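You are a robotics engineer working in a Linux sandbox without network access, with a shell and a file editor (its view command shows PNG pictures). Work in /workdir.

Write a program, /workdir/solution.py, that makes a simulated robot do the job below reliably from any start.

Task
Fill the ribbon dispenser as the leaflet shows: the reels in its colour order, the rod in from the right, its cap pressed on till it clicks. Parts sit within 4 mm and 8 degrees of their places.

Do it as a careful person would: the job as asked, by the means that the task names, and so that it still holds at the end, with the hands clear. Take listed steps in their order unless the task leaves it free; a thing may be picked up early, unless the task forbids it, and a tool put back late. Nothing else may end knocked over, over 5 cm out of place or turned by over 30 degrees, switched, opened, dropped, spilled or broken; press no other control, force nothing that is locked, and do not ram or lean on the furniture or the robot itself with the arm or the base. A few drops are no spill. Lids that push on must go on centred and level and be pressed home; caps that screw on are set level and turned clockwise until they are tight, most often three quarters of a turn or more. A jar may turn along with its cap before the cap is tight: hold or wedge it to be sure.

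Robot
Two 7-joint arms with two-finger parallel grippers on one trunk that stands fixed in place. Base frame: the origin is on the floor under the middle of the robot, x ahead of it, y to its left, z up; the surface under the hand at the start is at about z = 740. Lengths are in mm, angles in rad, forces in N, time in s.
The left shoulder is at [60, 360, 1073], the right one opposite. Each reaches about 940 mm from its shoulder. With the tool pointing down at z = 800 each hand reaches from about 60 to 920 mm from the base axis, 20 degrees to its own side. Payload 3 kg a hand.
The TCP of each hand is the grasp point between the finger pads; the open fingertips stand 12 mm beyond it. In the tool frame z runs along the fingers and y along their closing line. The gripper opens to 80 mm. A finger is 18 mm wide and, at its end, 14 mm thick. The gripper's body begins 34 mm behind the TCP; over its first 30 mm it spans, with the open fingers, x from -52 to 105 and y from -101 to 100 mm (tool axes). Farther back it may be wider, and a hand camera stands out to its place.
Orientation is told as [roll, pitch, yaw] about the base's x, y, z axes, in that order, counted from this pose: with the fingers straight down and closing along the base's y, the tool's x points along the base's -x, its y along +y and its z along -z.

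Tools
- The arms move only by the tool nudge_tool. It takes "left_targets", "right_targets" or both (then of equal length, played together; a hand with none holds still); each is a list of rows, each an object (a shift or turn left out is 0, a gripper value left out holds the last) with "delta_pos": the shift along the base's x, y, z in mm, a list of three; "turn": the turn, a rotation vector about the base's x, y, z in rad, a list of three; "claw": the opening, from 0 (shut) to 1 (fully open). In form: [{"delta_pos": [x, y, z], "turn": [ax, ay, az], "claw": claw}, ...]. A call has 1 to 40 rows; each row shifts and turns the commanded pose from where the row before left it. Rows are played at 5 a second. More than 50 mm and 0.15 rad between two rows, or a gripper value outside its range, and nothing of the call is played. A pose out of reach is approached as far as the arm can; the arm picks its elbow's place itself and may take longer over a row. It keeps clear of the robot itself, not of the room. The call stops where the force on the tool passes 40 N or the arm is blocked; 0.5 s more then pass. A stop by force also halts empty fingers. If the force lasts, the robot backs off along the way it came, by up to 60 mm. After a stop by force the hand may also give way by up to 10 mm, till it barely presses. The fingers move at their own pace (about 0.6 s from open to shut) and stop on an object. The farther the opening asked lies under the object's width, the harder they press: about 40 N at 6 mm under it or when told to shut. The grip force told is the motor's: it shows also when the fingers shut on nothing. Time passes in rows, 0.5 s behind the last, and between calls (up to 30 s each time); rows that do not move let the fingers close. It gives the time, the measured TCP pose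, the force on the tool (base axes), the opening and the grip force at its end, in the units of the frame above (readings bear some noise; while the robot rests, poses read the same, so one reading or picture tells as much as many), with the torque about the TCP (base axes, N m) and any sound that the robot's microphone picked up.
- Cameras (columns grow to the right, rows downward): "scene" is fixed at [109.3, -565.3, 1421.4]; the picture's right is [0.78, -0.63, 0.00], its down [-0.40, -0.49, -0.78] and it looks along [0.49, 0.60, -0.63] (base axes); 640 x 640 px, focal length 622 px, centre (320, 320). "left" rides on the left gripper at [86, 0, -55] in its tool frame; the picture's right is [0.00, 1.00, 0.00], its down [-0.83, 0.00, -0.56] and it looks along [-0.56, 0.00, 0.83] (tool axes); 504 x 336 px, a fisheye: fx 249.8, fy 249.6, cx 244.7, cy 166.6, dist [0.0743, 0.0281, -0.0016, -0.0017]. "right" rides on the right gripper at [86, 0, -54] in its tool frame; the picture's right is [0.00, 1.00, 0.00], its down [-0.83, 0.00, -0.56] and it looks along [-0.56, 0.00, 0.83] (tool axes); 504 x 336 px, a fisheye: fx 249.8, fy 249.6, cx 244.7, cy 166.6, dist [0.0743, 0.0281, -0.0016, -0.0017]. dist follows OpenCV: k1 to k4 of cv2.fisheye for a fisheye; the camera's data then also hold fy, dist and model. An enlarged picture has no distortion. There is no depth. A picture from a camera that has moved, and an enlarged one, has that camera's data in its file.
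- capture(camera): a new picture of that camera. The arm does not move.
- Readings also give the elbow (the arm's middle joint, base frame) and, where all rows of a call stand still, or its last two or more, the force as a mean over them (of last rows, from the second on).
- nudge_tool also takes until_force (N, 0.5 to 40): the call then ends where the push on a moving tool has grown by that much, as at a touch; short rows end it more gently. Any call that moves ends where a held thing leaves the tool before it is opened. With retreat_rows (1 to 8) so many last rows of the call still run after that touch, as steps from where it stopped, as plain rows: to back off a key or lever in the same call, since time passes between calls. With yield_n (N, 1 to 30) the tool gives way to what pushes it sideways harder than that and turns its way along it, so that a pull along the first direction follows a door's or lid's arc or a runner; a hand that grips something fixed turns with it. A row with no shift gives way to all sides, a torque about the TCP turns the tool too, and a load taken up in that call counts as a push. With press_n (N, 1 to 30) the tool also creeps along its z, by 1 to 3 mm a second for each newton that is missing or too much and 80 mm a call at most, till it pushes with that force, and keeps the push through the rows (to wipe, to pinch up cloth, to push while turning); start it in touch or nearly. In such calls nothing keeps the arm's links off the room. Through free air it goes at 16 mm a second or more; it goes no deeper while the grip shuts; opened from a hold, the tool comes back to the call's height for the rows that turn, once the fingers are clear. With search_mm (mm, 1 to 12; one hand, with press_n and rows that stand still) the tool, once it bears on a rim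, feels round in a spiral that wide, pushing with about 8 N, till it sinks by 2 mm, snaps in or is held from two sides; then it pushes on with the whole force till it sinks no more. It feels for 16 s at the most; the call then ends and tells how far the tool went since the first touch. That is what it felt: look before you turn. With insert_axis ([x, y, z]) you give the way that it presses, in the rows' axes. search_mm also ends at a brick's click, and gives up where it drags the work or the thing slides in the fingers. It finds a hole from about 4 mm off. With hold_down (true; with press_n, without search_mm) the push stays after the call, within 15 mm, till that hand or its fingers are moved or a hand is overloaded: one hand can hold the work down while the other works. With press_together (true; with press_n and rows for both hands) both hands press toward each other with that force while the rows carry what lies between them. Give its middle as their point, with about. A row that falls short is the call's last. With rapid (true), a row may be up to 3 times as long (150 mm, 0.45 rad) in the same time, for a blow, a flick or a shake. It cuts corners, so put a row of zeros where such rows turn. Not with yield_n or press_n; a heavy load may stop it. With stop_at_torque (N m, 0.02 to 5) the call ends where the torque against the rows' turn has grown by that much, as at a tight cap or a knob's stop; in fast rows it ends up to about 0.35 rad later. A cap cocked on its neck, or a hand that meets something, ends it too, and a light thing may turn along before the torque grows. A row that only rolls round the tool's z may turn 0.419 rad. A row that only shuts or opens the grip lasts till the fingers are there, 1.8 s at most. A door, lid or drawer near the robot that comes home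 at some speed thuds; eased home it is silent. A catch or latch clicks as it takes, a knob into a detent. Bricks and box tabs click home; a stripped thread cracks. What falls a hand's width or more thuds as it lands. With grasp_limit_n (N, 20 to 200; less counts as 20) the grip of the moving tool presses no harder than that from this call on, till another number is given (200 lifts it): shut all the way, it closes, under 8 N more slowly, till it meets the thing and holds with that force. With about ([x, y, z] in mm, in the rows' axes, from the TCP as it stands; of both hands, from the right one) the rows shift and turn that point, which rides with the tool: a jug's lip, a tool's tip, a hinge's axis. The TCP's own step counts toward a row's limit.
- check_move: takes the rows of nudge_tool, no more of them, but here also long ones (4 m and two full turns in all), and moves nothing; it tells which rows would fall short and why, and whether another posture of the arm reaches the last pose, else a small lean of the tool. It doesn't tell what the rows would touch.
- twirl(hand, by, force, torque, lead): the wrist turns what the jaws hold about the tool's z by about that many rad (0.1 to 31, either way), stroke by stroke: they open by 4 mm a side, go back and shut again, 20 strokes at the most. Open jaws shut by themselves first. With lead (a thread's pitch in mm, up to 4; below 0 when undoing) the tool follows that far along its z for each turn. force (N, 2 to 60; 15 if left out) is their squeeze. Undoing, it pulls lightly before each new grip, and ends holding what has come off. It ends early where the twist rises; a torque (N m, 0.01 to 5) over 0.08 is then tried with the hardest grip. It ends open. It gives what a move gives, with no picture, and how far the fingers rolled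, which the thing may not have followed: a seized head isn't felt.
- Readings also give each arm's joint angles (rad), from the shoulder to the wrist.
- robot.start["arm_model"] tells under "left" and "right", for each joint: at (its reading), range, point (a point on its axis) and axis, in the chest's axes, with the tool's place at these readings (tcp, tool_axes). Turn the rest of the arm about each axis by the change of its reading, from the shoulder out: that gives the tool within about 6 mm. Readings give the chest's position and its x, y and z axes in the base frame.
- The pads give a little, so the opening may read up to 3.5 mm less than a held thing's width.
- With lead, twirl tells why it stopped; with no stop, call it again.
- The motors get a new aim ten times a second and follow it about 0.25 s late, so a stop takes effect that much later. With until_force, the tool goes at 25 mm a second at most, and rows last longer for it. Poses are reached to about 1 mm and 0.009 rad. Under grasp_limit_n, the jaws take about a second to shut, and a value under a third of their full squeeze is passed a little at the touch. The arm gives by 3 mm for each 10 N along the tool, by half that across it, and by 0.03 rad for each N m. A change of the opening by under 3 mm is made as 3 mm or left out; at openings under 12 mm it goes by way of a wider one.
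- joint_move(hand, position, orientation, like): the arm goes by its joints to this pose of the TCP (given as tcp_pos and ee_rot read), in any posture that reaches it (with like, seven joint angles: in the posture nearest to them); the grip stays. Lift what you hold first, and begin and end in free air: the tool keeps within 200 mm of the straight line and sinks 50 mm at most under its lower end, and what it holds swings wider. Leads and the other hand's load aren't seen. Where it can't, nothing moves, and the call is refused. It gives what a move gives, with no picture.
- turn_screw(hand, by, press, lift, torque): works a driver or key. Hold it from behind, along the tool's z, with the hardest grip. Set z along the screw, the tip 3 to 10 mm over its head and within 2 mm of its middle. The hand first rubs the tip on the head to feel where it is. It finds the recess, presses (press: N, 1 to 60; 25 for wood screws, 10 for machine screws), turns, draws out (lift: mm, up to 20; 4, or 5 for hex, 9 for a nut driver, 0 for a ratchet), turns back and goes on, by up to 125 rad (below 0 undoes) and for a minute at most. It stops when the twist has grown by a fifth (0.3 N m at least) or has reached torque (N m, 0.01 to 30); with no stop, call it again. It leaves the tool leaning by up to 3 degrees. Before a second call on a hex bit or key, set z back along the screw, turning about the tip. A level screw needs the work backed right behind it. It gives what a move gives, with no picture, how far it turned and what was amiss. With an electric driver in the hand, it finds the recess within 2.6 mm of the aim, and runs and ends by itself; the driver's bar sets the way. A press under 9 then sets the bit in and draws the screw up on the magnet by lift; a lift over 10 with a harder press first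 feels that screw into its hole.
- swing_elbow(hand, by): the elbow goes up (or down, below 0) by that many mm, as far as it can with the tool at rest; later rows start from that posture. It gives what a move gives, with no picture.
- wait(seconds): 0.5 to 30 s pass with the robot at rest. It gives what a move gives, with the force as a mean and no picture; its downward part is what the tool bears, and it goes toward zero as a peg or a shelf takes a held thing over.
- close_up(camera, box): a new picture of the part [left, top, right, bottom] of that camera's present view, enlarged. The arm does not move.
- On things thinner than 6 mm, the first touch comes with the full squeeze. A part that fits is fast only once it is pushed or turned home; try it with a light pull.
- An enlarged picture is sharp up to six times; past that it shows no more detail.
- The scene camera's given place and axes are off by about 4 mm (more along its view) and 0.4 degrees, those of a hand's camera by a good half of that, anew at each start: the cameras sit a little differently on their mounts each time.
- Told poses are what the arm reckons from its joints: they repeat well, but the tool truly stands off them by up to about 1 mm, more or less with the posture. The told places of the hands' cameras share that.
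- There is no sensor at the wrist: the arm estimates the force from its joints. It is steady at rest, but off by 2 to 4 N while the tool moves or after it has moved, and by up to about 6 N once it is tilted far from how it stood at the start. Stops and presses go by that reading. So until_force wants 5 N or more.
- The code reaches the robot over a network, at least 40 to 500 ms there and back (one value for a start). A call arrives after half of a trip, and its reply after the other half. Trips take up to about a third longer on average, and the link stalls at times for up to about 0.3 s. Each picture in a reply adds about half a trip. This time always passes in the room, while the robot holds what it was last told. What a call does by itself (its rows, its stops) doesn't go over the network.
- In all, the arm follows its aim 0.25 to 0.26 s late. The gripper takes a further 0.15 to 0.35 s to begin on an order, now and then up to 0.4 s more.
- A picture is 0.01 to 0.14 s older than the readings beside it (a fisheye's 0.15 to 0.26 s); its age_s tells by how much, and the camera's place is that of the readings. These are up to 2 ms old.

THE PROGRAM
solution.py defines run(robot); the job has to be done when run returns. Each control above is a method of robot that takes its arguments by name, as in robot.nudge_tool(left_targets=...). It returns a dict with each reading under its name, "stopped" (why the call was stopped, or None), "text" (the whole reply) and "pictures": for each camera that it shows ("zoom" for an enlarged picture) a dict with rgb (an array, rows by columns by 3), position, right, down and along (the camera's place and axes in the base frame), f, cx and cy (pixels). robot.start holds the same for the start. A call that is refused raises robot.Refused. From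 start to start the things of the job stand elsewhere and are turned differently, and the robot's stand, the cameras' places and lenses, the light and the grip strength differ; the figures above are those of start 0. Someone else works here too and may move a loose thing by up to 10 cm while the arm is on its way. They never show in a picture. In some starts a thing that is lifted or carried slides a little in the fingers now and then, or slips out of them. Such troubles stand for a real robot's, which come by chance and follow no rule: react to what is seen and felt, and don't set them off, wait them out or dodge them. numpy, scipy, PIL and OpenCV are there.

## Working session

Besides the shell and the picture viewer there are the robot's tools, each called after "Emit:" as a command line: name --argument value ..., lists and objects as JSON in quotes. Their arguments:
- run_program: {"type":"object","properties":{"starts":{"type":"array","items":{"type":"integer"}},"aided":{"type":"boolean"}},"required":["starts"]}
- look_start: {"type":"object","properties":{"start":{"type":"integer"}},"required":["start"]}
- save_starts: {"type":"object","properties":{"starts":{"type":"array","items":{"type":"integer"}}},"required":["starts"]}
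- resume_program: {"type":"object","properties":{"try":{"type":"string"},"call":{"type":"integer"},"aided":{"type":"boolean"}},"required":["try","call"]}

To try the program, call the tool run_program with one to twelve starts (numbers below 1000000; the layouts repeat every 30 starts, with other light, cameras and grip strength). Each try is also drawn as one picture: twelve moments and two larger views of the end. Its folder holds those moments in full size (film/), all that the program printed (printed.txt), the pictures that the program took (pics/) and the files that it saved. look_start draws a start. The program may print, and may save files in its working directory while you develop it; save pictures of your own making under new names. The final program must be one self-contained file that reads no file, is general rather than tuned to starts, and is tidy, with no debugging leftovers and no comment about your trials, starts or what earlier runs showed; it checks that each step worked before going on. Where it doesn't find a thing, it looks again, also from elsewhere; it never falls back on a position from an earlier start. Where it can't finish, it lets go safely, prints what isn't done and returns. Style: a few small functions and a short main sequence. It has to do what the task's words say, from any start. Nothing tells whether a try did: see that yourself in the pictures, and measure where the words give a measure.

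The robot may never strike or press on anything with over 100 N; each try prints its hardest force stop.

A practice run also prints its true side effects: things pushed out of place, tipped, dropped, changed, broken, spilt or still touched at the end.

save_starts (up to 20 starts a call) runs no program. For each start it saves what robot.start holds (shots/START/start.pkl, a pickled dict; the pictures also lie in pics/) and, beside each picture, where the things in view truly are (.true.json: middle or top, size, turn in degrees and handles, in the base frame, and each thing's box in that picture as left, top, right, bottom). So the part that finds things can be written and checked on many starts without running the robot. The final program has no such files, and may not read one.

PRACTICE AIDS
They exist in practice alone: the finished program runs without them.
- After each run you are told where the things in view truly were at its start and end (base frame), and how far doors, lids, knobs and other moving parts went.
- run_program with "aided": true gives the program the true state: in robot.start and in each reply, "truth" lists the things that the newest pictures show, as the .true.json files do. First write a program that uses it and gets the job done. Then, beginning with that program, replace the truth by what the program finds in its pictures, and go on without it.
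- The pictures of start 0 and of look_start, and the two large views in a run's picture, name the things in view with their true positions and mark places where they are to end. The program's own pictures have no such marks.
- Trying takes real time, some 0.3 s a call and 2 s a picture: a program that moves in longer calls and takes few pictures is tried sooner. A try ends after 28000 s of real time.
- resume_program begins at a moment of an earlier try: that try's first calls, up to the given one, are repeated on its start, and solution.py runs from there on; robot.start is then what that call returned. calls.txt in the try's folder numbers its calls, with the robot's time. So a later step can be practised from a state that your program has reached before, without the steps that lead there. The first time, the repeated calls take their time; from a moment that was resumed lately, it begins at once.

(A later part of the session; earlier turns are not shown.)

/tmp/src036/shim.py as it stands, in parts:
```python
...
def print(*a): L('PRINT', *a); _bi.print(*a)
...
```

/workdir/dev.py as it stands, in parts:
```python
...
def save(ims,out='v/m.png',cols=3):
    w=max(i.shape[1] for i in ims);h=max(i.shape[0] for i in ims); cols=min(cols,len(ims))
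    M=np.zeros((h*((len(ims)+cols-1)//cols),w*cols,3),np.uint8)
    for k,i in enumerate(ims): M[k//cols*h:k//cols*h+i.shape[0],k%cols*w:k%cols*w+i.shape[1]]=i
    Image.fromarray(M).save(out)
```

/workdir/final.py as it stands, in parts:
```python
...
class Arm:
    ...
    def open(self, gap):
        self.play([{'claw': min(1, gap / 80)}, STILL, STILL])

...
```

View /workdir/v/m.png

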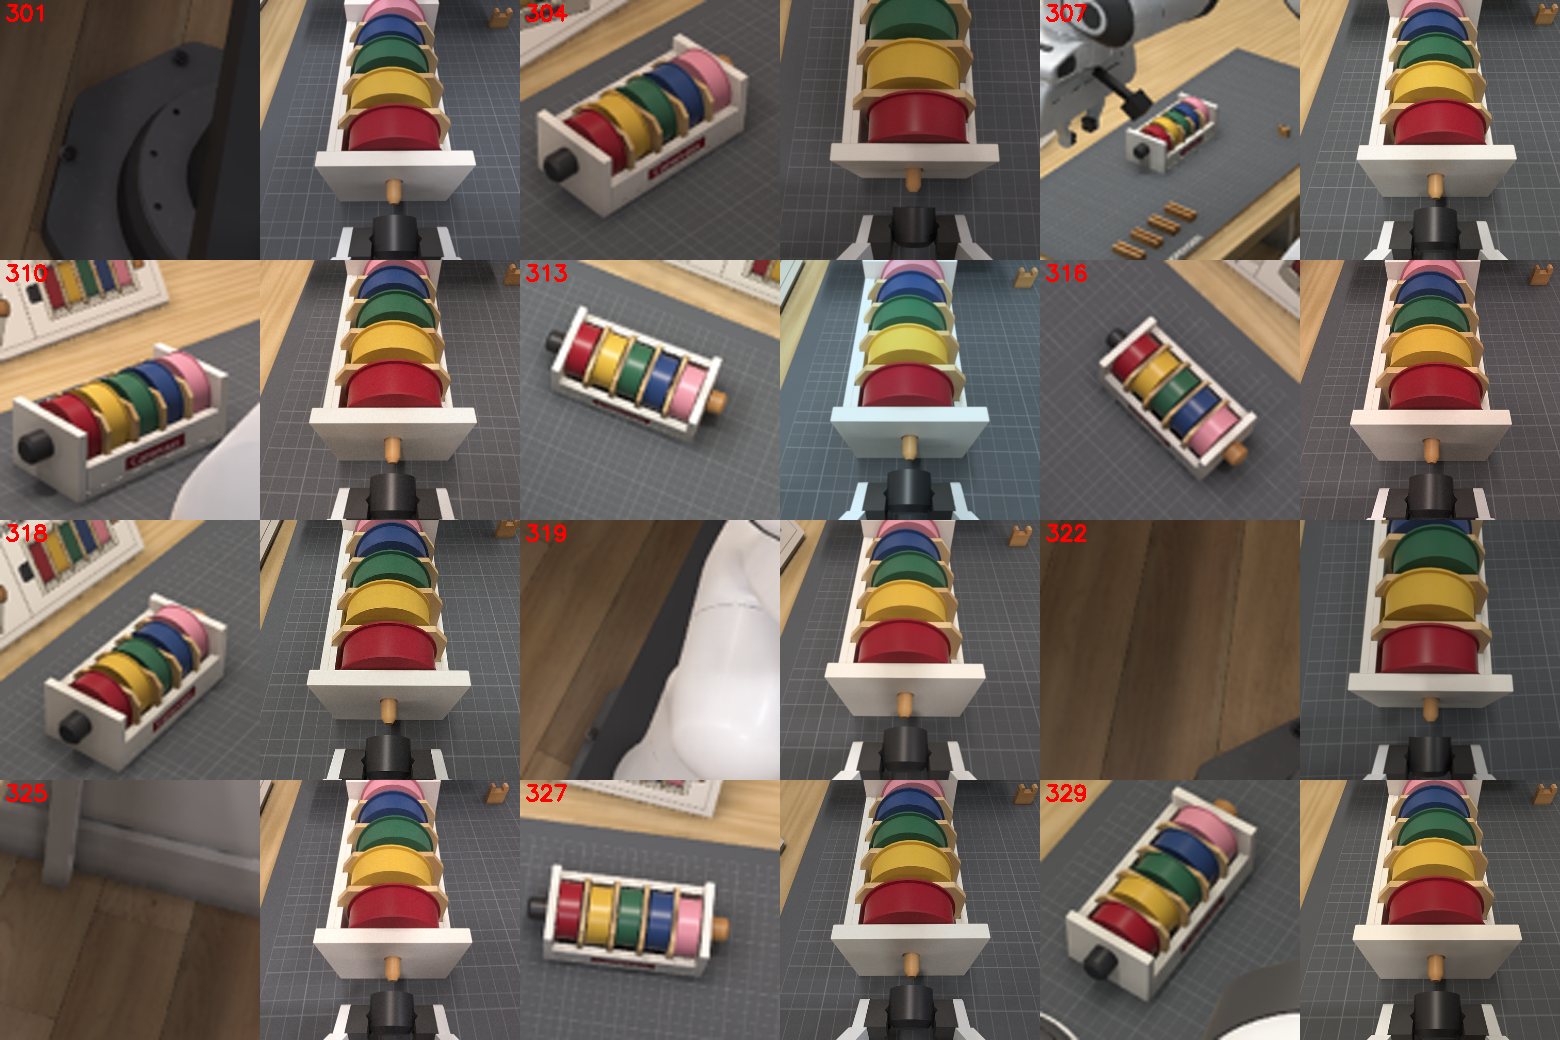

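```bash
cd /workdir && sed -n 420,860p solution.py
```

```text
        scores = outline_scores(view, free, shape, tint, pose, shifts)
        found += [(scores[k], pose, shifts[k]) for k in np.flatnonzero(scores > max(.2, .7 * scores.max()))]
    found.sort(key=lambda item: -item[0])
    return distinct(shape, [nudged(pose, shift) for _, pose, shift in found[:300]], 2.5)


def carved(views, bodies, mat, tint, grid):
    """For each point of the grid, how surely it has the tint in all views that show it; below 0 within the bodies."""
    fill, telling = np.ones(len(grid)), np.zeros(len(grid))
    for view in views:
        shown, pixels, rays = view.shows(grid, bodies), view.pixels(grid), grid - view.eye
        fill[shown] = np.minimum(fill, tinted(view.colours(pixels), tint))[shown]
        against_mat = mat.distance(grid + rays * (MAT_HEIGHT - grid[:, 2:]) / rays[:, 2:]) < -8
        free = view.free_of([body for body in bodies if body[0] is not BOX])
        telling += shown & against_mat & looked_up(free, pixels)
    fill *= np.interp(telling, (0, 3), (.3, 1))
    for shape, pose in bodies:
        fill[shape.distance(carried(inv(pose), grid)) < -1.5] = -1
    return fill


def tumbles(views, bodies, mat, shape, tint, near):
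    """The likeliest poses, turned any way, at which a shape near a point fills the space that has its tint."""
    corner, counts, random = np.r_[near[:2] - 110, MAT_HEIGHT], (74, 74, 32), np.random.default_rng(0)
    cells = block(*map(range, counts))
    fill = carved(views, bodies, mat, tint, corner + 3 * cells)
    rim = np.flatnonzero((shape.first * shape.second).sum(1) < .85)
    rim = rim[::1 + len(rim) // 70]
    outward = unit(shape.first + shape.second)[rim]
    probes = np.vstack([shape.points[rim] - shape.middle + mm * outward for mm in (-2.5, 6)])

    def scores(states):
        points = Rotation.from_rotvec(states[:, 3:], degrees=True).as_matrix() @ probes.T + states[:, :3, None]
        inner, outer = np.hsplit(map_coordinates(fill.reshape(counts), points.swapaxes(0, 1) / 3, order=1), 2)
        return inner.mean(1) - .7 * np.maximum(outer, 0).mean(1)

    states = np.c_[3 * random.choice(cells[np.argsort(-fill)[:max(100, (fill > .6).sum())]], 30000),
                   Rotation.random(30000, random).as_rotvec(degrees=True)]
    for width, count in zip(np.geomspace(6, .7, 40), np.geomspace(400, 60, 40).astype(int)):
        states = states[np.argsort(-scores(states))[:count]]
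        tries = states + random.normal(size=(20, count, 6)) * width * (1, 1, 1, 2, 2, 2)
        tries[0] = states
        states = tries[scores(tries.reshape(-1, 6)).reshape(20, -1).argmax(0), np.arange(count)]
    return distinct(shape, [nudged(frame(*corner), state) @ frame(*-shape.middle) for state in states], 1.5)


def mount_from(sightings):
    """The camera's pose on its mount under which the box stands still and level in all (view, box pose) pairs."""
    start = frame(*sightings[0][1][:2, 3], MAT_HEIGHT, figures(sightings[0][1])[3])

    def misfits(step):
        mount, box = nudged(np.eye(4), step[:6]), nudged(start, step[6:])
        errors = [inv(box) @ view.told @ mount @ inv(view.camera) @ seen for view, seen in sightings]
        return np.concatenate([step / (3, 3, 4, .3, .3, .3, 99, 99, .5, .1, .1, 99)] + [
            np.r_[e[:3, 3] / .4, Rotation.from_matrix(e[:3, :3]).as_rotvec(degrees=True) / .2] for e in errors])
    return nudged(np.eye(4), least_squares(misfits, np.zeros(12), loss='soft_l1').x[:6])


def mat_in(views):
    """The space over the mat: a column on the rectangle round the largest grey patch at its height."""
    grid = block(np.arange(150, 1050, 5), np.arange(-650, 650, 5), (MAT_HEIGHT,))
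    shown = np.array([view.shows(grid) for view in views])
    grey = shown * np.array([tinted(view.colours(view.pixels(grid)), 'grey') for view in views])
    mask = np.uint8(grey.sum(0) > .6 * shown.sum(0)).reshape(180, -1)
    mask = cv2.morphologyEx(cv2.morphologyEx(mask, cv2.MORPH_OPEN, np.ones((5, 5))), cv2.MORPH_CLOSE, np.ones((1, 27)))
    labels = cv2.connectedComponents(mask)[1].ravel()
    patch = grid[labels == np.bincount(labels[labels > 0]).argmax()]
    corners = cv2.boxPoints(cv2.minAreaRect(np.float32(patch[:, :2])))
    return Shape([np.array([(x, y, z) for x, y in corners for z in (0, 2000)])], spacing=2000)


# ---------------------------------------------------------------- the arms

class Mishap(Exception):
    """A step went otherwise than planned."""


STILL = {'delta_pos': [0, 0, 0]}


class Arm:
    """One arm with its gripper and camera, and the part that it holds."""

    def __init__(self, robot, name, side):
        self.robot, self.name, self.side = robot, name, side
        self.mount, self.grey, self.held, self.held_gap, self.clicked = np.eye(4), 100, None, 0, False
        self.home = frame(520, 400 * side, 1020)
        self.read(robot.start)
        self.first_view, self.first_pose = View(robot.start['pictures'][name]), self.pose

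    def read(self, reply):
        self.pose = frame(*reply[self.name + '_tcp_pos'], *np.degrees(reply[self.name + '_ee_rot'][::-1]))
        self.gap, self.force = reply[self.name + '_finger_gap'], np.array(reply[self.name + '_contact_force'])
        self.twisted = (np.abs(reply[self.name + '_joint angles'])[[2, 4]] > (.7, 1.5)).any()
        self.clicked |= any(sound in reply.get('text', '') for sound in ('snap', 'click'))
        if self.held and self.gap < max(1.5, self.held_gap - 8):
            part, self.held = self.held, None
            part.place(part.pose, known=False)
            self.open(self.gap + 15)
            raise Mishap(f'the {part.name} slipped from the fingers')

    def strain(self, hand):
        """How awkward a pose of the hand is for this arm; infinite if it is out of its range or off its side."""
        (yaw, tilt, roll), wrist = figures(hand)[3:], carried(hand, (0, 0, 210))
        reach = norm(wrist - (60, 360 * self.side, 1073))
        inward = self.side * (self.home[1, 3] - np.array([hand[1, 3], wrist[1]]))
        if not (340 < reach < 800 and -135 < yaw * self.side < 110 and -45 < tilt < 70 and abs(roll) < 38
                and -110 < inward.min() and inward.max() < 530):
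            return np.inf
        return ((reach - 560) / 170) ** 4 + (yaw / 60) ** 2 + (tilt / 40) ** 2 + (roll / 5) ** 2

    def rows(self, poses, pace):
        """Rows that lead through the poses, with a short rest at each."""
        rows, last = [], self.pose
        for end in poses:
            for pose in steps(last, end, pace):
                turn = Rotation.from_matrix(pose[:3, :3] @ last[:3, :3].T).as_rotvec()
                rows.append({'delta_pos': (pose - last)[:3, 3].tolist(), 'turn': turn.tolist()})
                last = pose
            rows.append(STILL)
        return rows

    def reaches(self, *poses):
        reply = self.robot.check_move(**{self.name + '_targets': self.rows(poses, 150)})
        return not reply.get(self.name + ' hand would fall short')

    def play(self, rows, **options):
        for first in range(0, len(rows), 40):
            reply = self.robot.nudge_tool(**{self.name + '_targets': rows[first:first + 40]}, **options)
            self.read(reply)
            if reply['stopped']:
                break
        return reply

    def move(self, *poses, pace=35):
        stopped = self.play(self.rows(poses, pace) + [STILL])['stopped']
        if stopped or apart(FINGERS[0], self.pose, poses[-1]) > 6:
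            raise Mishap(stopped or f'the {self.name} hand fell short')

    def go_home(self):
        """Rises as far as it can and swings home joint by joint, which also untwists the elbow and the wrist."""
        with suppress(Mishap):
            self.move(frame(z=max(0, self.home[2, 3] - self.pose[2, 3])) @ self.pose)
        if self.pose[2, 3] < MAT_HEIGHT + 110:
            raise Mishap(f'the {self.name} hand cannot rise')
        self.read(self.robot.joint_move(hand=self.name, position=self.home[:3, 3].tolist(), orientation=[0, 0, 0],
                                        like=[0, 0, 0, 2.3, 0, .9, 0]))

    def aim(self, hand, point=(0, 0, 0)):
        """Makes a short move that brings a point of the hand's frame exactly to its place."""
        self.move(hand, pace=10)
        for _ in range(3):
            error = carried(hand, point) - carried(self.pose, point)
            if norm(error) < .5:
                break
            self.move(nudged(self.pose, .7 * error))

    def feel(self, hand, pace, force=8):
        """Moves slowly to a pose, or up to a touch; tells how far is left."""
        reply = self.play(self.rows([hand], pace), until_force=force)
        return norm((hand - self.pose)[:3, 3]) if reply['stopped'] else 0

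    def open(self, gap):
        self.play([{'claw': min(1, gap / 80)}, STILL, STILL])

    def look(self, points=None):
        """The camera's whole view, or a close-up of these points."""
        if points is None:
            picture = self.robot.capture(camera=self.name)['pictures'][self.name]
        else:
            size = np.array(self.first_view.image.shape[1::-1])
            pixels = np.clip(self.pixels(points), 0, size)
            half = np.clip(.6 * np.ptp(pixels, axis=0).max() + 12, 42, size.min() / 2)
            middle = np.clip((pixels.min(0) + pixels.max(0)) / 2, half, size - half)
            box = [round(value) for value in (*(middle - half), *(middle + half))]
            picture = self.robot.close_up(camera=self.name, box=box)['pictures']['zoom']
        return View(picture, self.mount, self.grey, hand_bodies(self.pose, self.gap)[:-1])

    def pixels(self, points):
        return self.first_view.pixels(carried(self.first_pose @ inv(self.pose), points))

    def sees(self, point):
        """Whether a point is near the camera and well inside its view."""
        return (norm(point - self.pose[:3, 3]) < 150
                and (abs(self.pixels(point) - (250, 150)) < (130, 110)).all())


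# ---------------------------------------------------------------- the parts and their grips

class Part:
    """A thing with its believed pose, which may ride with an arm or with the box.

    rests: how it can lie, as (roll, height of its middle, range of yaw); wobble: how far it may tilt from that.
    turns: the turns that leave it looking the same.
    grips, tips: poses of the hand in its frame that can put it into the box, or tip it upright.
    """

    def __init__(self, name, shape, tint, rests, wobble=.1, turns=(), grips=(), tips=()):
        self.name, self.shape, self.tint, self.rests, self.wobble = name, shape, tint, rests, wobble
        self.turns, self.grips, self.tips, self.is_round = turns, grips, tips, len(turns) > 2
        self.handled = self.fast = False
        self.place(MID_REACH, known=False)

    def place(self, pose, carrier=None, known=True):
        self.carrier, self.known = carrier, known
        self.local = inv(carrier.pose) @ pose if carrier else pose

    def correct(self, pose):
        """Takes over a measured pose, but for the turns that no picture shows."""
        if not self.turns:
            return self.place(frame(*figures(pose)[:4]))
        pose = min((pose @ turn for turn in self.turns), key=lambda turned: norm(turned - self.pose))
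        if self.is_round:
            pose = nudged(aligned(self.pose, pose[:3, 1]), (pose - self.pose)[:3, 3])
        self.place(pose, self.carrier)

    @property
    def pose(self):
        return self.carrier.pose @ self.local if self.carrier else self.local

    @property
    def middle(self):
        return carried(self.pose, self.shape.middle)

    def pinches(self):
        """Grips along each of its axes, from all round, deep and shallow: to move it however it lies."""
        for axis, spin, flip, depth in product((frame(), frame(yaw=90), frame(roll=90)), SPINS, FLIPS, (33, 16, 8)):
            x, y, z = carried(inv(axis @ spin), self.shape.points).T
            reached = z > z.max() - depth
            grip = axis @ spin @ frame(x[reached].mean(), 0, z.max() + 12 - depth) @ flip
            padded = reached & (abs(x - x[reached].mean()) < 8) & (z < z.max() + 18 - depth)
            if padded.any() and min(y[padded].max(), -y[padded].min()) > self.width(grip) / 2 - .5 < 36:
                yield grip

    def width(self, grip):
        return np.ptp(self.shape.corners @ grip[:3, 1])


MID_REACH = frame(600, 0, MAT_HEIGHT)  # The search for a thing that has not been seen yet spreads out from here.
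FLIPS = np.eye(4), frame(yaw=180)
SPINS = [frame(tilt=spin) for spin in range(0, 360, 15)]
ROD_GRIP = frame(y=-8, z=2, yaw=-90, tilt=45)


def new_divider():
    return Part('divider', DIVIDER, 'wood', [(0, 23.5, 180), (90, 2, 360)], 2, FLIPS,
                [frame(z=19.5, tilt=tilt) for tilt in (0, -15, 15, -25)],
                [frame(y=13.5, z=3, yaw=90, tilt=62), frame(x=24, z=14, tilt=58)])


def new_reel(colour):
    return Part(colour + ' reel', REEL, colour, [(0, 28, 180), (90, 10, 0)], 6, [a @ b for a in FLIPS for b in SPINS],
                [frame(tilt=tilt) @ frame(z=28) for tilt in (0, -20, 15)], [frame(y=6.5, z=1, yaw=90, tilt=62)])


def new_rod():
    return Part('rod', ROD, 'wood', [(0, 13, 360)], 2, SPINS, [ROD_GRIP])


def new_cap():
    return Part('cap', CAP, 'black', [(0, 11, 360), (90, 9, 0), (-90, 9, 0)], 10, SPINS,
                [frame(y=7.5, yaw=90, tilt=61), frame(y=7.5, z=3, yaw=90, tilt=45)],
                [frame(y=-10, z=6, yaw=90, tilt=-35)])


# ---------------------------------------------------------------- the bench: room to move, and finding things

HOVER = frame(z=60)
SIGHT, WIDE_SIGHT = frame(25, 0, 110), frame(-5, 0, 160)
STATIONS = [frame(x, side * y, 205) for x, y in ((-130, 130), (65, 200), (-130, 380), (65, 420)) for side in (1, -1)]
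ALL_ROUND = (-75, -25), (-40, -5), (0, -25), (0, 20), (40, -5), (75, -25)
POSSIBLE, LIKELY, SURE = .33, .57, .72


def cheapest(options):
    """The (cost, ...) options of finite cost without their costs, the cheapest first."""
    return [option[1:] for option in sorted(options, key=lambda option: option[0]) if option[0] < np.inf]


class Bench:
    """What is known of the things on the table, and the means to look at them."""

    def __init__(self, robot):
        self.robot, self.arms = robot, [Arm(robot, 'left', 1), Arm(robot, 'right', -1)]
        self.box = Part('dispenser', BOX, 'white', [(0, 27, 60)])
        self.leaflet = Part('leaflet', LEAFLET, 'white', [(0, LEAFLET.middle[2] + TABLE_HEIGHT - MAT_HEIGHT, 50)])
        self.dividers, self.rod, self.cap = [new_divider() for _ in SLOTS], new_rod(), new_cap()
        self.reels = {colour: new_reel(colour) for colour in COLOURS}
        self.parts = [self.box, self.leaflet, *self.dividers, *self.reels.values(), self.rod, self.cap]
        self.holders, self.active = [], self.arms[0]
        self.mat = Shape([block((0, 1200), (-900, 900), (0, 2000))], spacing=2000)  # Anywhere, till it is seen.

    def other(self, arm):
        return self.arms[arm is self.arms[0]]

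    def bodies(self, but=None):
        """All known things as (shape, pose), but for one and what it carries."""
        return self.holders + [(part.shape, part.pose) for part in self.parts
                               if part.known and (but is None or but not in (part, part.carrier))]

    def over_box(self, points):
        return (abs(carried(inv(self.box.pose), points)[..., :2]) < (37, WALL)).all(-1)

    def sunk(self, bodies):
        """How far the bodies reach under the box's floor, the mat or the table."""
        points = np.vstack([carried(pose, shape.corners) for shape, pose in bodies])
        ground = np.where(self.mat.distance(points) < 5, MAT_HEIGHT, TABLE_HEIGHT) + 6 * self.over_box(points)
        return (ground - points[:, 2]).max()

    def travel(self, arm, hand):
        """Goes up, over at the lowest height that is clear, and on to the pose; a load is carried low."""
        others = self.bodies(arm.held) + hand_bodies(self.other(arm).pose, self.other(arm).gap)
        for height in max(arm.pose[2, 3], 0 if arm.held else hand[2, 3]) + np.arange(0, 300, 12):
            up, over = (frame(z=height - pose[2, 3]) @ pose for pose in (arm.pose, hand))
            way = (hand_bodies(pose, arm.gap) + ([(arm.held.shape, pose @ arm.held.local)] if arm.held else [])
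                   for pose in [up, *steps(up, over, 25)])
            if all(self.sunk(bodies) < -18 and clear(bodies, others, 10) for bodies in way):
                return arm.move(up, over, hand)
        raise Mishap(f'the {arm.name} hand has no free way')

    def use(self, arm):
        """Sends the other arm out of the way."""
        self.active, other = arm, self.other(arm)
        if norm(other.pose - other.home) > 20:
            other.go_home()
        if arm.twisted:
            arm.go_home()

    def visit(self, hands):
        """Takes an arm to one after another of these poses that is free, the easiest first."""
        options = [(arm.strain(hand) + norm(arm.pose - hand) / 200 + 2 * (arm is not self.active), arm, hand)
                   for arm in self.arms for hand in hands]
        for arm, hand in cheapest(options):
            if clear(hand_bodies(hand, arm.gap), self.bodies(), 20):
                self.use(arm)
                if arm.reaches(hand):
                    self.travel(arm, hand)
                    yield arm

    def match(self, view, part, pose, width):
        spread = width, width, 3, part.wobble, part.wobble, min(10, 60 * width / part.shape.radius)
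        load = [(inner.shape, pose @ inner.local) for inner in self.parts if inner.carrier is part]
        return refine(view, part.shape, part.tint, pose, spread, self.bodies(part) + load)

    def likenesses(self, view, part, margin, within=np.inf):
        """(pose, quality) of what looks like the part, up to margin off the mat and within this of its last place."""
        step = 1.4 * part.shape.grain
        spots = block(np.arange(250, 1100, step), np.arange(-650, 650, step), (MAT_HEIGHT,))
        spots = spots[(self.mat.distance(spots) < margin) & (norm((spots - part.middle)[:, :2], axis=1) < within)]
        spots[self.mat.distance(spots) > 5, 2] = TABLE_HEIGHT
        free = view.free_of(self.bodies(part))
        fits = [self.match(view, part, pose, part.shape.grain)
                for rest in part.rests for pose in guesses(view, free, part.shape, part.tint, rest, spots)]
        fits = [fit for fit in fits if fit[1] > POSSIBLE and clear([(part.shape, fit[0])], self.bodies(part), -4)]
        return sorted(fits, key=lambda fit: -fit[1])

    def watch(self, arm, part):
        """Measures a part anew in a close-up from where the arm is; tells whether it was there."""
        view = arm.look(carried(part.pose, part.shape.corners))
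        pose, quality = self.match(view, part, part.pose, 3)
        trust = part.known * (.3 if part.carrier or part is self.box else .15)
        fits = [(pose, quality + trust)]
        if not part.carrier and not (part.known and quality > SURE):
            fits += [(pose, quality + trust / 2) for pose, quality in self.likenesses(view, part, np.inf, 30)]
        pose, quality = max(fits, key=lambda fit: fit[1])
        if quality > SURE:
            part.correct(pose)
        return quality > SURE

    def inspect(self, part):
        """Looks closely for a part where it is believed to be, from up to three sides."""
        if self.active.sees(part.middle) and self.watch(self.active, part):
            return True
        hands = [frame(*part.middle, yaw, tilt) @ SIGHT for yaw in (0, 45, -45, 90, -90) for tilt in (0, -25)]
        return any(self.watch(arm, part) for arm in islice(self.visit(hands), 3 if part.known else 2))

    def overviews(self, near):
        """Whole views from where the arm is and then from all over the table, the nearest first."""
        yield self.active.look()
        for hand in sorted(self.box.pose @ STATIONS, key=lambda pose: norm(pose[:3, 3] - near)):
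            for arm in islice(self.visit([hand]), 1):
                yield arm.look()

    def find_fallen(self, part):
        """Looks from all round at the place where a part has fallen; tells whether it lies there, however turned."""
        self.inspect(self.box)
        hands = [frame(*part.middle[:2], MAT_HEIGHT + 25, *turn) @ WIDE_SIGHT for turn in ALL_ROUND]
        views = [arm.look() for hand in hands for arm in islice(self.visit([hand]), 1)]
        if not views:
            return False
        fits, bodies = [], self.bodies(part)
        seats = [self.box.pose @ seat for seat in {DIVIDER: SLOTS, REEL: BAYS}.get(part.shape, ())]
        for pose in [part.pose, *seats, *tumbles(views, bodies, self.mat, part.shape, part.tint, part.middle)]:
            for view, width in zip(2 * views, np.geomspace(3, .5, 2 * len(views))):
                pose = refine(view, part.shape, part.tint, pose, width * np.array((1, 1, 1, 2, 2, 2)), bodies)[0]
            fits.append((pose, np.mean([Edges(view, part.shape, part.tint, pose, bodies).quality() for view in views])))
        pose, quality = max(fits, key=lambda fit: fit[1])
        if quality < .25:
            return False
        carrier = self.box if self.over_box(carried(pose, part.shape.middle)) else None
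        part.place(unspun(pose) if part.is_round else pose, carrier)
        return quality > LIKELY or self.inspect(part)

    def search(self, part, views, margin):
        """Looks closely at what resembles a part in the views; tells whether it is found."""
        last = part.pose
        for view in views:
            for pose, _ in self.likenesses(view, part, margin)[:2]:
                part.place(pose, known=False)
                if self.inspect(part):
                    return True
                part.place(last, known=False)
        return False

    def locate(self, part, views=()):
        """Confirms where a part is, or else searches for it: where it may have fallen, on the mat, on the table."""
        if part.known and self.inspect(part):
            return
        part.place(part.pose, known=False)
        if not (part.handled and self.find_fallen(part) or any(
                self.search(part, chain(views, self.overviews(part.middle)), margin)
                for margin in (-15 if part.tint in ('wood', 'white') else 150, 500))):
            raise Mishap(f'the {part.name} cannot be found')


# ---------------------------------------------------------------- getting to know the bench

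def calibrate(bench, arm):
    """Learns from views of the box how the arm's camera sits and how it shows the mat's grey."""
    box, sightings = bench.box, []
    bench.use(arm)
    for yaw, tilt in (0, 0), (0, -20), (0, 20), (70, 10), (-70, 10), (-60, -15), (60, -15), (0, -35):
        hand = box.pose @ frame(z=30, yaw=yaw, tilt=tilt) @ SIGHT
        if len(sightings) < 5 and arm.strain(hand) < np.inf and arm.reaches(hand):
            bench.travel(arm, hand)
            if not sightings:
                view, mat = arm.look(), carried(box.pose, block(np.arange(-75, -45, 3), np.arange(-60, 60, 3), (0,)))
                arm.grey = arm.grey * np.median(view.colours(view.pixels(mat)), axis=0)
            view = arm.look(carried(box.pose, BOX.corners))
            pose, quality = refine(view, BOX, 'white', box.pose, (5, 5, 5, 1, 1, 2))
            if quality > LIKELY:
```

```bash
cd /workdir && sed -n 860,1266p solution.py
```

```text
            if quality > LIKELY:
                sightings.append((view, pose))
    if len(sightings) < 3:
        raise Mishap('the dispenser is not where it was seen')
    arm.mount = mount_from(sightings)
    view, pose = sightings[-1]
    box.place(frame(*(view.told @ arm.mount @ inv(view.camera) @ pose)[:2, 3], MAT_HEIGHT, figures(pose)[3]))


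def read_order(bench):
    """The reels' colours from left to right, as the leaflet's view from above shows them."""
    leaflet = bench.leaflet
    for arm in bench.visit([bench.box.pose @ frame(x, y, 230, tilt=-30) for x in (-60, -120) for y in (0, -60, 60)]):
        fits = bench.likenesses(arm.look(), leaflet, 400)
        if not fits or fits[0][1] < LIKELY:
            continue
        leaflet.place(fits[0][0])
        view = arm.look(carried(leaflet.pose, np.vstack(BANDS)))
        options = []
        for shift in range(-12, 13, 2):
            colours = view.colours(view.pixels(carried(leaflet.pose @ frame(y=shift), BANDS)))
            shares = {colour: tinted(colours, colour).mean(1) for colour in COLOURS}
            options += [(min(shares[colour][k] for k, colour in enumerate(order)), order)
                        for order in permutations(COLOURS)]
        share, order = max(options)
        if share > .5:
            return order
    raise Mishap('the leaflet cannot be read')


def survey(bench):
    """Finds every thing and gives the order of the colours."""
    for arm in sorted(bench.arms, key=lambda arm: arm.side * arm.pose[1, 3]):
        bench.travel(arm, frame(420, 200 * arm.side, 1000, tilt=-10))
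        pixels = arm.look().lens['rgb'][:200].reshape(-1, 3)
        arm.grey = np.percentile(pixels[np.ptp(pixels, axis=1) < .3 * pixels.max(1)], 40, axis=0)
    views = [arm.look() for arm in bench.arms]
    bench.mat = mat_in(views)
    bench.locate(bench.box, views)
    for arm in bench.arms:
        arm.home[1, 3] = bench.box.pose[1, 3] + 400 * arm.side
    for arm in bench.active, bench.other(bench.active):
        calibrate(bench, arm)
    order = read_order(bench)
    views = [arm.look() for station in STATIONS[:4] for arm in islice(bench.visit([bench.box.pose @ station]), 1)]
    bench.mat = mat_in(views)
    for part in bench.parts[2:]:
        bench.locate(part, views)
        if part in (*bench.dividers, bench.rod):
            bench.holders.append((STANDS if part is bench.rod else RAILS, part.pose))
    return order


# ---------------------------------------------------------------- taking and putting down

def hand_for(bench, part, pose, grip):
    """The hand's pose for a grip on the part at this pose, raised if it would touch the ground, and its opening."""
    hand, gaps = levelled(pose) @ grip, np.minimum(79, part.width(grip) + np.array((16, 11, 6)))
    hand = frame(z=max(0, 1.3 + bench.sunk(hand_bodies(hand, gaps[0])))) @ hand
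    return hand, next((gap for gap in gaps if clear(hand_bodies(hand, gap)[:2], bench.bodies(part), 1)), gaps[-1])


def above(hand):
    """The pose from which a hand comes down square to its closing line."""
    return nudged(hand, unit((0, 0, 1) - hand[2, 1] * hand[:3, 1]) * HOVER[2, 3])


def has_room(bench, part, pose, grip, margin):
    hand, gap = hand_for(bench, part, pose, grip)
    bodies = hand_bodies(hand, gap) + hand_bodies(hand, part.width(grip))[:2]
    return hand[2, 3] - (levelled(pose) @ grip)[2, 3] < 6.5 and clear(bodies, bench.bodies(part), margin)


def holds(bench, part, pose, grips, margins, goal=None):
    """Each arm's six easiest (arm, turned pose, grip) that have room at the part's pose and that reach the goal."""
    options = cheapest((arm.strain(turned @ grip) + (0 if goal is None else arm.strain(goal @ grip)), arm, turned, grip)
                       for turned in levelled(pose) @ part.turns for arm in bench.arms for grip in grips)
    given = []
    for margin, (arm, turned, grip) in product(margins, options):
        if given.count(arm) < 6 and has_room(bench, part, turned, grip, margin):
            given.append(arm)
            yield arm, turned, grip


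def free_spots(bench, arm, part, grip, pose):
    """Poses all over the mat, tilted like this one, where the arm can put the part; the near and easy first."""
    places = block(np.arange(300, 900, 20), np.arange(-500, 500, 20), (MAT_HEIGHT,))
    lie = nudged(pose, -np.r_[pose[:2, 3], carried(pose, part.shape.corners)[:, 2].min()])
    spots = [(nudged(turn, place), (yaw, *place // 60)) for yaw in range(0, 360, 30)
             for turn in [frame(yaw=yaw) @ lie] for place in places[bench.mat.distance(places) < -35]]
    spots = cheapest((arm.strain(spot @ grip) + norm((spot - part.pose)[:2, 3]) / 80, spot, cell)
                     for spot, cell in spots)
    others, served = bench.bodies(part), set()
    for margin, (spot, cell) in product((10, 4), spots):
        if (cell not in served and bench.mat.distance(carried(spot, part.shape.corners)).max() < -15
                and clear([(part.shape, spot)], others, 2 * margin) and has_room(bench, part, spot, grip, margin)):
            served.add(cell)
            yield spot


def ways(bench, part, goal, margins):
    """Holds on a part with where they take it.

    That is the goal; else a spot where it stands upright; else one where it lies better; else any free one,
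    toward the arm that can put it in.
    """
    for hold in holds(bench, part, part.pose, part.grips, margins, goal):
        yield *hold, goal
    for arm, pose, grip in holds(bench, part, part.pose, part.tips, margins):
        spots = free_spots(bench, arm, part, grip, frame())
        for spot in islice((spot for spot in spots if any(holds(bench, part, spot, part.grips, margins, goal))), 2):
            yield arm, pose, grip, spot
    pinches = list(holds(bench, part, part.pose, list(part.pinches()), margins))
    able = [arm for arm in bench.arms if min(arm.strain(goal @ grip) for grip in part.grips) < np.inf]
    for arm, pose, grip in pinches[::3]:
        for spot in free_spots(bench, arm, part, grip, pose):
            onward = chain(holds(bench, part, spot, part.grips, (8,), goal), holds(bench, part, spot, part.tips, (8,)))
            if any(hold[0] in able for hold in onward):
                yield arm, pose, grip, spot
                break
    for arm, pose, grip in pinches:
        spots = free_spots(bench, arm, part, grip, pose)
        for spot in islice(spots if arm in able else sorted(spots, key=lambda spot: arm.side * spot[1, 3]), 2):
            yield arm, pose, grip, spot


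def plan(bench, part, goal):
    """The arm, the grip and the end of the first way that is within reach; if need be, one that grazes things."""
    for arm, pose, grip, spot in chain(ways(bench, part, goal, (8, 1.5)), ways(bench, part, goal, (0, -1.5))):
        bench.use(arm)
        hand = hand_for(bench, part, pose, grip)[0]
        if arm.reaches(above(hand), hand, HOVER @ hand, HOVER @ spot @ grip, spot @ grip):
            part.place(pose)
            return arm, grip, spot
    part.place(part.pose, known=False)
    raise Mishap(f'there is no way to take the {part.name}')


def take(bench, arm, part, grip):
    """Looks at the part once more from above it, then feels down to it and grips it."""
    planned, gap = hand_for(bench, part, part.pose, grip)
    bench.travel(arm, above(planned))
    arm.open(gap)
    there = bench.watch(arm, part)
    for tilt in -28, 28:  # From one side a glint may hide it.
        hand = planned @ frame(tilt=tilt) @ inv(planned) @ above(planned)
        if not there and arm.strain(hand) < np.inf and clear(hand_bodies(hand, gap), bench.bodies(), 10):
            arm.move(hand)
            there = bench.watch(arm, part)
    hand = hand_for(bench, part, part.pose, grip)[0]
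    if not there or apart(FINGERS[0], hand, planned) > 10:
        raise Mishap(f'the {part.name} has moved')
    arm.aim(above(hand))
    if arm.feel(hand, 5) > 3:
        raise Mishap(f'the fingers met something on the way to the {part.name}')
    arm.aim(hand)
    arm.play([{'claw': 0}] + 3 * [STILL])
    if not max(1.5, part.width(grip) - 6) < arm.gap < part.width(grip) + 1.5:
        arm.open(gap)
        raise Mishap(f'the fingers missed the {part.name}')
    part.place(levelled(part.pose), arm)
    part.local[1, 3], arm.held, arm.held_gap = 0, part, arm.gap


def check_hold(bench, arm):
    """Measures how the part sits in the fingers now."""
    part, axes, fits = arm.held, arm.pose[:3, :3], []
    view = arm.look(carried(part.pose, part.shape.corners))
    for pitch in 0, 15, -15, 30, -30:
        start = nudged(part.pose, (0, 0, 0, 0, pitch, 0), axes)
        fits.append(refine(view, part.shape, part.tint, start, (4, .7, 4, 1, 6, 1), bench.bodies(part), axes))
        if fits[-1][1] > .65:
            break
    pose, quality = max(fits, key=lambda fit: fit[1])
    if quality < .38:
        raise Mishap(f'the {part.name} does not sit in the fingers as it should')
    part.correct(pose)


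def release(arm, pose, carrier=None):
    """Opens the fingers, leaving the part at this pose, and lifts them clear."""
    part, arm.held = arm.held, None
    part.place(pose, carrier)
    arm.open(arm.gap + 11)
    arm.move(HOVER @ arm.pose)


def put_down(bench, arm, spot):
    part, raised = arm.held, frame(z=20)
    bench.travel(arm, raised @ spot @ inv(part.local))
    check_hold(bench, arm)
    hand = spot @ inv(part.local)
    if bench.sunk(hand_bodies(hand, arm.gap)) > 5 or arm.strain(hand) == np.inf:
        raise Mishap(f'the {part.name} has turned in the fingers')
    arm.move(raised @ hand)
    arm.feel(frame(z=-5) @ hand, 1.5, 6)
    release(arm, spot)


# ---------------------------------------------------------------- putting in

def follow_box(bench, arm):
    """Measures the box with this arm's camera; tells how far it has moved since it was last seen."""
    box, last = bench.box, bench.box.pose
    if not bench.watch(arm, box):
        fits = bench.likenesses(arm.look(), box, 50, 150)
        if not fits:
            raise Mishap('the dispenser is not where it was seen')
        box.place(fits[0][0])
    return apart(BOX, box.pose, last)


def hold_at(bench, arm, place):
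    """Carries the part to a place in the box's frame, and measures the box and the part there."""
    for _ in range(3):
        bench.travel(arm, bench.box.pose @ place @ inv(arm.held.local))
        if follow_box(bench, arm) < 8:
            return check_hold(bench, arm)
    raise Mishap('the dispenser does not stay in its place')


def lower_in(bench, arm, seat):
    """Lowers a divider or a reel as far as the fingers have room, and lets go."""
    part = arm.held
    bench.travel(arm, bench.box.pose @ frame(x=-85) @ HOVER @ seat @ inv(part.local))  # Not over the other parts.
    for _ in range(3):
        hold_at(bench, arm, HOVER @ seat)
        hand = bench.box.pose @ seat @ inv(part.local)
        arm.aim(HOVER @ hand, part.local[:3, 3])
        for _ in range(30):
            if not clear(hand_bodies(hand, arm.gap + 11), bench.bodies(part), 1.5):
                hand = frame(z=1) @ hand
        if arm.feel(hand, 2.5) < 3:
            release(arm, bench.box.pose @ seat, bench.box)
            return arm.move(frame(y=-35) @ arm.pose)  # Seen edge-on, its depth would hardly show.
    raise Mishap(f'the {part.name} does not go in')


def back_out(bench, arm):
    """Draws a held rod or cap outward till it is off the axle."""
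    for _ in range(10 * (arm.held in (bench.rod, bench.cap))):
        local = inv(bench.box.pose) @ arm.held.pose
        x, y, z = carried(local, arm.held.shape.points).T
        if ((np.hypot(x, z - AXLE) < 8) & (abs(y) < WALL + 20)).any():
            arm.feel(nudged(arm.pose, 20 * np.sign(local[1, 3]) * bench.box.pose[:3, 1]), 4, 20)


def watch_rod(bench, watcher, offset):
    """Measures the held rod's slope from the side; offset is what the two arms' frames differ by."""
    rod, pose = bench.rod, inv(offset) @ bench.rod.pose
    view = watcher.look(carried(pose, ROD.corners))
    pose, quality = refine(view, ROD, 'wood', pose, (.2, .5, .7, 2, .1, .1), bench.bodies(rod), bench.box.pose[:3, :3])
    if quality > LIKELY:
        rod.correct(offset @ pose)


def thread_in(bench, arm, seat):
    """Pushes the rod in bit by bit while the other hand's camera watches it and the box, which a jam would shift."""
    rod, box, watcher = arm.held, bench.box, bench.other(arm)
    seen, short, jams = box.pose, 185, 0
    bench.travel(arm, seen @ seat @ frame(y=-short) @ inv(rod.local))
    bench.travel(watcher, seen @ frame(-140, -30, 125, tilt=-30))
    check_hold(bench, arm)
    if follow_box(bench, watcher) > 8:
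        raise Mishap('the dispenser has moved')
    offset = seen @ inv(box.pose)
    while short > -1:
        if short > 60:
            watch_rod(bench, watcher, offset)
        goal = offset @ box.pose @ seat
        arm.aim(goal @ frame(y=-short) @ inv(rod.local), carried(rod.local, (0, min(171, short), 0)))
        short = max(-1, short - 14.5)
        stuck = arm.feel(goal @ frame(y=-short) @ inv(rod.local), 3, 10) > 3
        if follow_box(bench, watcher) > 4 or stuck:
            short, jams = 8 - (inv(offset @ box.pose @ seat) @ rod.pose)[1, 3], jams + 1
        if jams > 3:
            raise Mishap('the rod does not go in')
    release(arm, box.pose @ seat, box)


def squeeze(bench, step):
    """Moves both hands along the rod toward each other."""
    shift = step / 3 * bench.box.pose[:3, 1]
    reply = bench.robot.nudge_tool(**{arm.name + '_targets': 3 * [{'delta_pos': (-arm.side * shift).tolist()}] + [STILL]
                                      for arm in bench.arms})
    for arm in bench.arms:
        arm.read(reply)


def press_on(bench, arm, seat):
    """Presses the cap onto the rod's tip till it clicks, while the other hand holds the rod's head."""
    cap, box, backer, before = arm.held, bench.box, bench.other(arm), seat @ frame(y=20)
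    hold_at(bench, arm, frame(-80, 20, 15) @ before)  # Round the box, not over it.
    bench.travel(arm, box.pose @ before @ inv(cap.local))
    take(bench, backer, bench.rod, ROD_GRIP)
    try:
        for _ in range(3):
            follow_box(bench, arm)
            check_hold(bench, arm)
            arm.aim(box.pose @ before @ inv(cap.local), cap.local[:3, 3])
            idle, arm.clicked = arm.force, False
            arm.feel(box.pose @ seat @ frame(y=-8) @ inv(cap.local), 1.2)
            for _ in range(20):
                if not arm.clicked and (arm.force - idle) @ box.pose[:3, 1] < 28:
                    squeeze(bench, 1.5)
            for _ in range(20):
                if (arm.force - idle) @ box.pose[:3, 1] > 4:
                    squeeze(bench, -1.5)
            ready = box.pose @ before @ inv(cap.local)
            if arm.clicked or arm.feel(ready, 1, 12) > 13:  # If no click is heard, a light pull tells.
                cap.fast = True
                return release(arm, box.pose @ seat, box)
            arm.feel(ready, 3, 15)
    finally:
        if backer.held:
            release(backer, bench.rod.pose, box)
    raise Mishap('the cap does not click')


# ---------------------------------------------------------------- the job

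def let_go(bench, arm):
    """Puts a held part down on a free spot of the mat, or failing that right under the hand."""
    part = arm.held
    try:
        back_out(bench, arm)
        for spot in islice(free_spots(bench, arm, part, inv(part.local), part.pose), 1):
            put_down(bench, arm, spot)
    except Mishap as mishap:
        print('While putting down:', mishap)
    if arm.held:
        arm.feel(frame(z=TABLE_HEIGHT - arm.pose[2, 3]) @ arm.pose, 3, 6)
        release(arm, part.pose)


def withdraw(bench):
    for arm in bench.arms:
        with suppress(Mishap, bench.robot.Refused):
            arm.go_home()


def persist(bench, tries, step):
    """Repeats a step, from home and with emptied hands, till it goes through without a mishap."""
    for left in reversed(range(tries)):
        try:
            return step()
        except (Mishap, bench.robot.Refused) as mishap:
            print('Mishap:', mishap)
            for arm in bench.arms:
                with suppress(Mishap, bench.robot.Refused):
                    if arm.held:
                        let_go(bench, arm)
            withdraw(bench)
            if not left:
                raise Mishap(mishap)


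def seated(bench, part, seat):
    """Looks for a part that has been handled, in doubt from all round; tells whether it is in its seat."""
    def misfit():
        error = inv(bench.box.pose @ seat) @ part.pose
        return abs(np.r_[error[:3, 3] / (7, 5, 5), error[(0, 2), 1] / .2]).max()

    if part.carrier:
        bench.locate(bench.box)
    bench.locate(part)
    if 1 < misfit() < 2.5:
        bench.find_fallen(part)
    return misfit() < 1


def fit(bench, part, seat, put_in):
    """Brings a part to its seat in the box, first tipping it over or shifting it if it lies badly for that."""
    for _ in range(5):
        if part.fast or part.handled and seated(bench, part, seat) and part is not bench.cap:
            return part.place(bench.box.pose @ seat, bench.box)
        part.handled = True
        goal = bench.box.pose @ seat
        arm, grip, spot = plan(bench, part, goal)
        if spot is goal and part is bench.rod:  # With the rod before its hole, this hand will not see the box.
            bench.travel(arm, HOVER @ goal @ grip)
            follow_box(bench, arm)
        take(bench, arm, part, grip)
        back_out(bench, arm)
        if spot is goal:
            put_in(bench, arm, seat)
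        else:
            put_down(bench, arm, spot)
    raise Mishap(f'the {part.name} does not come to its place')


def run(robot):
    bench, left = Bench(robot), ['everything']
    try:
        order = persist(bench, 3, lambda: survey(bench))
        dividers = sorted(bench.dividers, key=lambda divider: norm(divider.middle - bench.box.middle))
        jobs = [(divider, slot, lower_in) for divider, slot in zip(dividers, SLOTS)]
        jobs += [(bench.reels[colour], bay, lower_in) for colour, bay in zip(order, BAYS)]
        jobs += [(bench.rod, frame(y=-WALL - 9, z=AXLE), thread_in), (bench.cap, frame(y=WALL + 9, z=AXLE), press_on)]
        left = [job[0].name for job in jobs]
        for job in jobs:
            persist(bench, 6, lambda: fit(bench, *job))
            left.pop(0)
        print('The dispenser is filled:', ', '.join(order))
    except Mishap:
        print('Not done:', ', '.join(left))
    withdraw(bench)
```

```bash
cd /workdir && cat endv.py; ls runs | tail -15; ls runs/040* | head -40; ls runs/040*/* | head -60
```

```text
"""end frames, cropped about the box (from the scene camera's data), beside the last hand close-up of the box"""
import sys,glob,json,numpy as np,cv2
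from PIL import Image
ims=[]
for d in sorted(glob.glob(f'runs/{sys.argv[1]}_start*')):
    im=np.array(Image.open(sorted(glob.glob(d+'/film/11_*.png'))[-1]).convert('RGB'))
    im=im[:,(im.shape[1]-im.shape[0])//2:][:,:im.shape[0]]
    f=np.array(Image.open(d+'/film.png').convert('RGB'))[600:,120:520].astype(int)
    m=(f[...,0]>220)&(f[...,1]<70)&(f[...,2]>220); r=50
    y,x=(np.median(np.argwhere(m),axis=0)*im.shape[0]/400).astype(int) if m.any() else (320,320)
    c=cv2.resize(np.pad(im,((r,r),(r,r),(0,0)))[y:y+2*r,x:x+2*r],(260,260),interpolation=cv2.INTER_CUBIC)
    P=sorted(glob.glob(d+'/pics/*.png'),key=lambda p:int(p.split('/')[-1].split('_')[0]))[-2]
    cv2.putText(c,d.split('start')[1],(5,20),0,.7,(255,0,0),2); ims.append(np.hstack([c,cv2.resize(np.array(Image.open(P).convert('RGB')),(260,260))]))
while len(ims)%3: ims.append(0*ims[0])
Image.fromarray(np.vstack([np.hstack(ims[i:i+3]) for i in range(0,len(ims),3)])).save('v/m.png')
039_start259
039_start262
039_start265
040_start301
040_start304
040_start307
040_start310
040_start313
040_start316
040_start318
040_start319
040_start322
040_start325
040_start327
040_start329
runs/040_start301:
calls.txt
film
film.png
pics
printed.txt
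solution.py

runs/040_start304:
calls.txt
film
film.png
pics
printed.txt
solution.py

runs/040_start307:
calls.txt
film
film.png
pics
printed.txt
solution.py

runs/040_start310:
calls.txt
film
film.png
pics
printed.txt
solution.py

runs/040_start313:
calls.txt
film
film.png
pics
printed.txt
solution.py

runs/040_start301/calls.txt
runs/040_start301/film.png
runs/040_start301/printed.txt
runs/040_start301/solution.py
runs/040_start304/calls.txt
runs/040_start304/film.png
runs/040_start304/printed.txt
runs/040_start304/solution.py
runs/040_start307/calls.txt
runs/040_start307/film.png
runs/040_start307/printed.txt
runs/040_start307/solution.py
runs/040_start310/calls.txt
runs/040_start310/film.png
runs/040_start310/printed.txt
runs/040_start310/solution.py
runs/040_start313/calls.txt
runs/040_start313/film.png
runs/040_start313/printed.txt
runs/040_start313/solution.py
runs/040_start316/calls.txt
runs/040_start316/film.png
runs/040_start316/printed.txt
runs/040_start316/solution.py
runs/040_start318/calls.txt
runs/040_start318/film.png
runs/040_start318/printed.txt
runs/040_start318/solution.py
runs/040_start319/calls.txt
runs/040_start319/film.png
runs/040_start319/printed.txt
runs/040_start319/solution.py
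runs/040_start322/calls.txt
runs/040_start322/film.png
runs/040_start322/printed.txt
runs/040_start322/solution.py
runs/040_start325/calls.txt
runs/040_start325/film.png
runs/040_start325/printed.txt
runs/040_start325/solution.py
runs/040_start327/calls.txt
runs/040_start327/film.png
runs/040_start327/printed.txt
runs/040_start327/solution.py
runs/040_start329/calls.txt
runs/040_start329/film.png
runs/040_start329/printed.txt
runs/040_start329/solution.py

runs/040_start301/film:
00_0s.png
01_45s.png
02_75s.png
03_117s.png
04_151s.png
05_214s.png
06_268s.png
07_378s.png
08_467s.png
09_648s.png
```

```bash
cd /workdir && python3 - <<'E'
from PIL import Image
import glob
ims=[]
for s in (301,319,322,325):
    im=Image.open(f'runs/040_start{s}/film.png').convert('RGB'); print(im.size)
    w,h=im.size
    ims.append(im.crop((0,600,w,h)))
w,h=ims[0].size
M=Image.new('RGB',(w*2,h*2))
for k,i in enumerate(ims): M.paste(i,((k%2)*w,(k//2)*h))
M.thumbnail((1900,1200)); M.save('v/m2.png')
E
for s in 304 322; do echo == $s; cat runs/040_start$s/printed.txt; done; grep -n "" runs/040_start304/calls.txt | tail -5
```

```text
(1280, 1000)
(1280, 1000)
(1280, 1000)
(1280, 1000)
== 304
Mishap: the fingers missed the cap
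Mishap: the cap has moved
Mishap: the cap has turned in the fingers
Mishap: the cap has turned in the fingers
Mishap: the cap has turned in the fingers
The dispenser is filled: red, yellow, green, blue, pink
== 322
Mishap: the yellow reel slipped from the fingers
Mishap: the cap slipped from the fingers
Mishap: the fingers missed the cap
Mishap: the fingers missed the cap
Mishap: the cap has turned in the fingers
The dispenser is filled: red, yellow, green, blue, pink
723:723 1376.9 s nudge_tool
724:724 1379.1 s nudge_tool
725:725 1381.8 s joint_move
726:726 1384.1 s nudge_tool
727:727 1386.8 s joint_move
```

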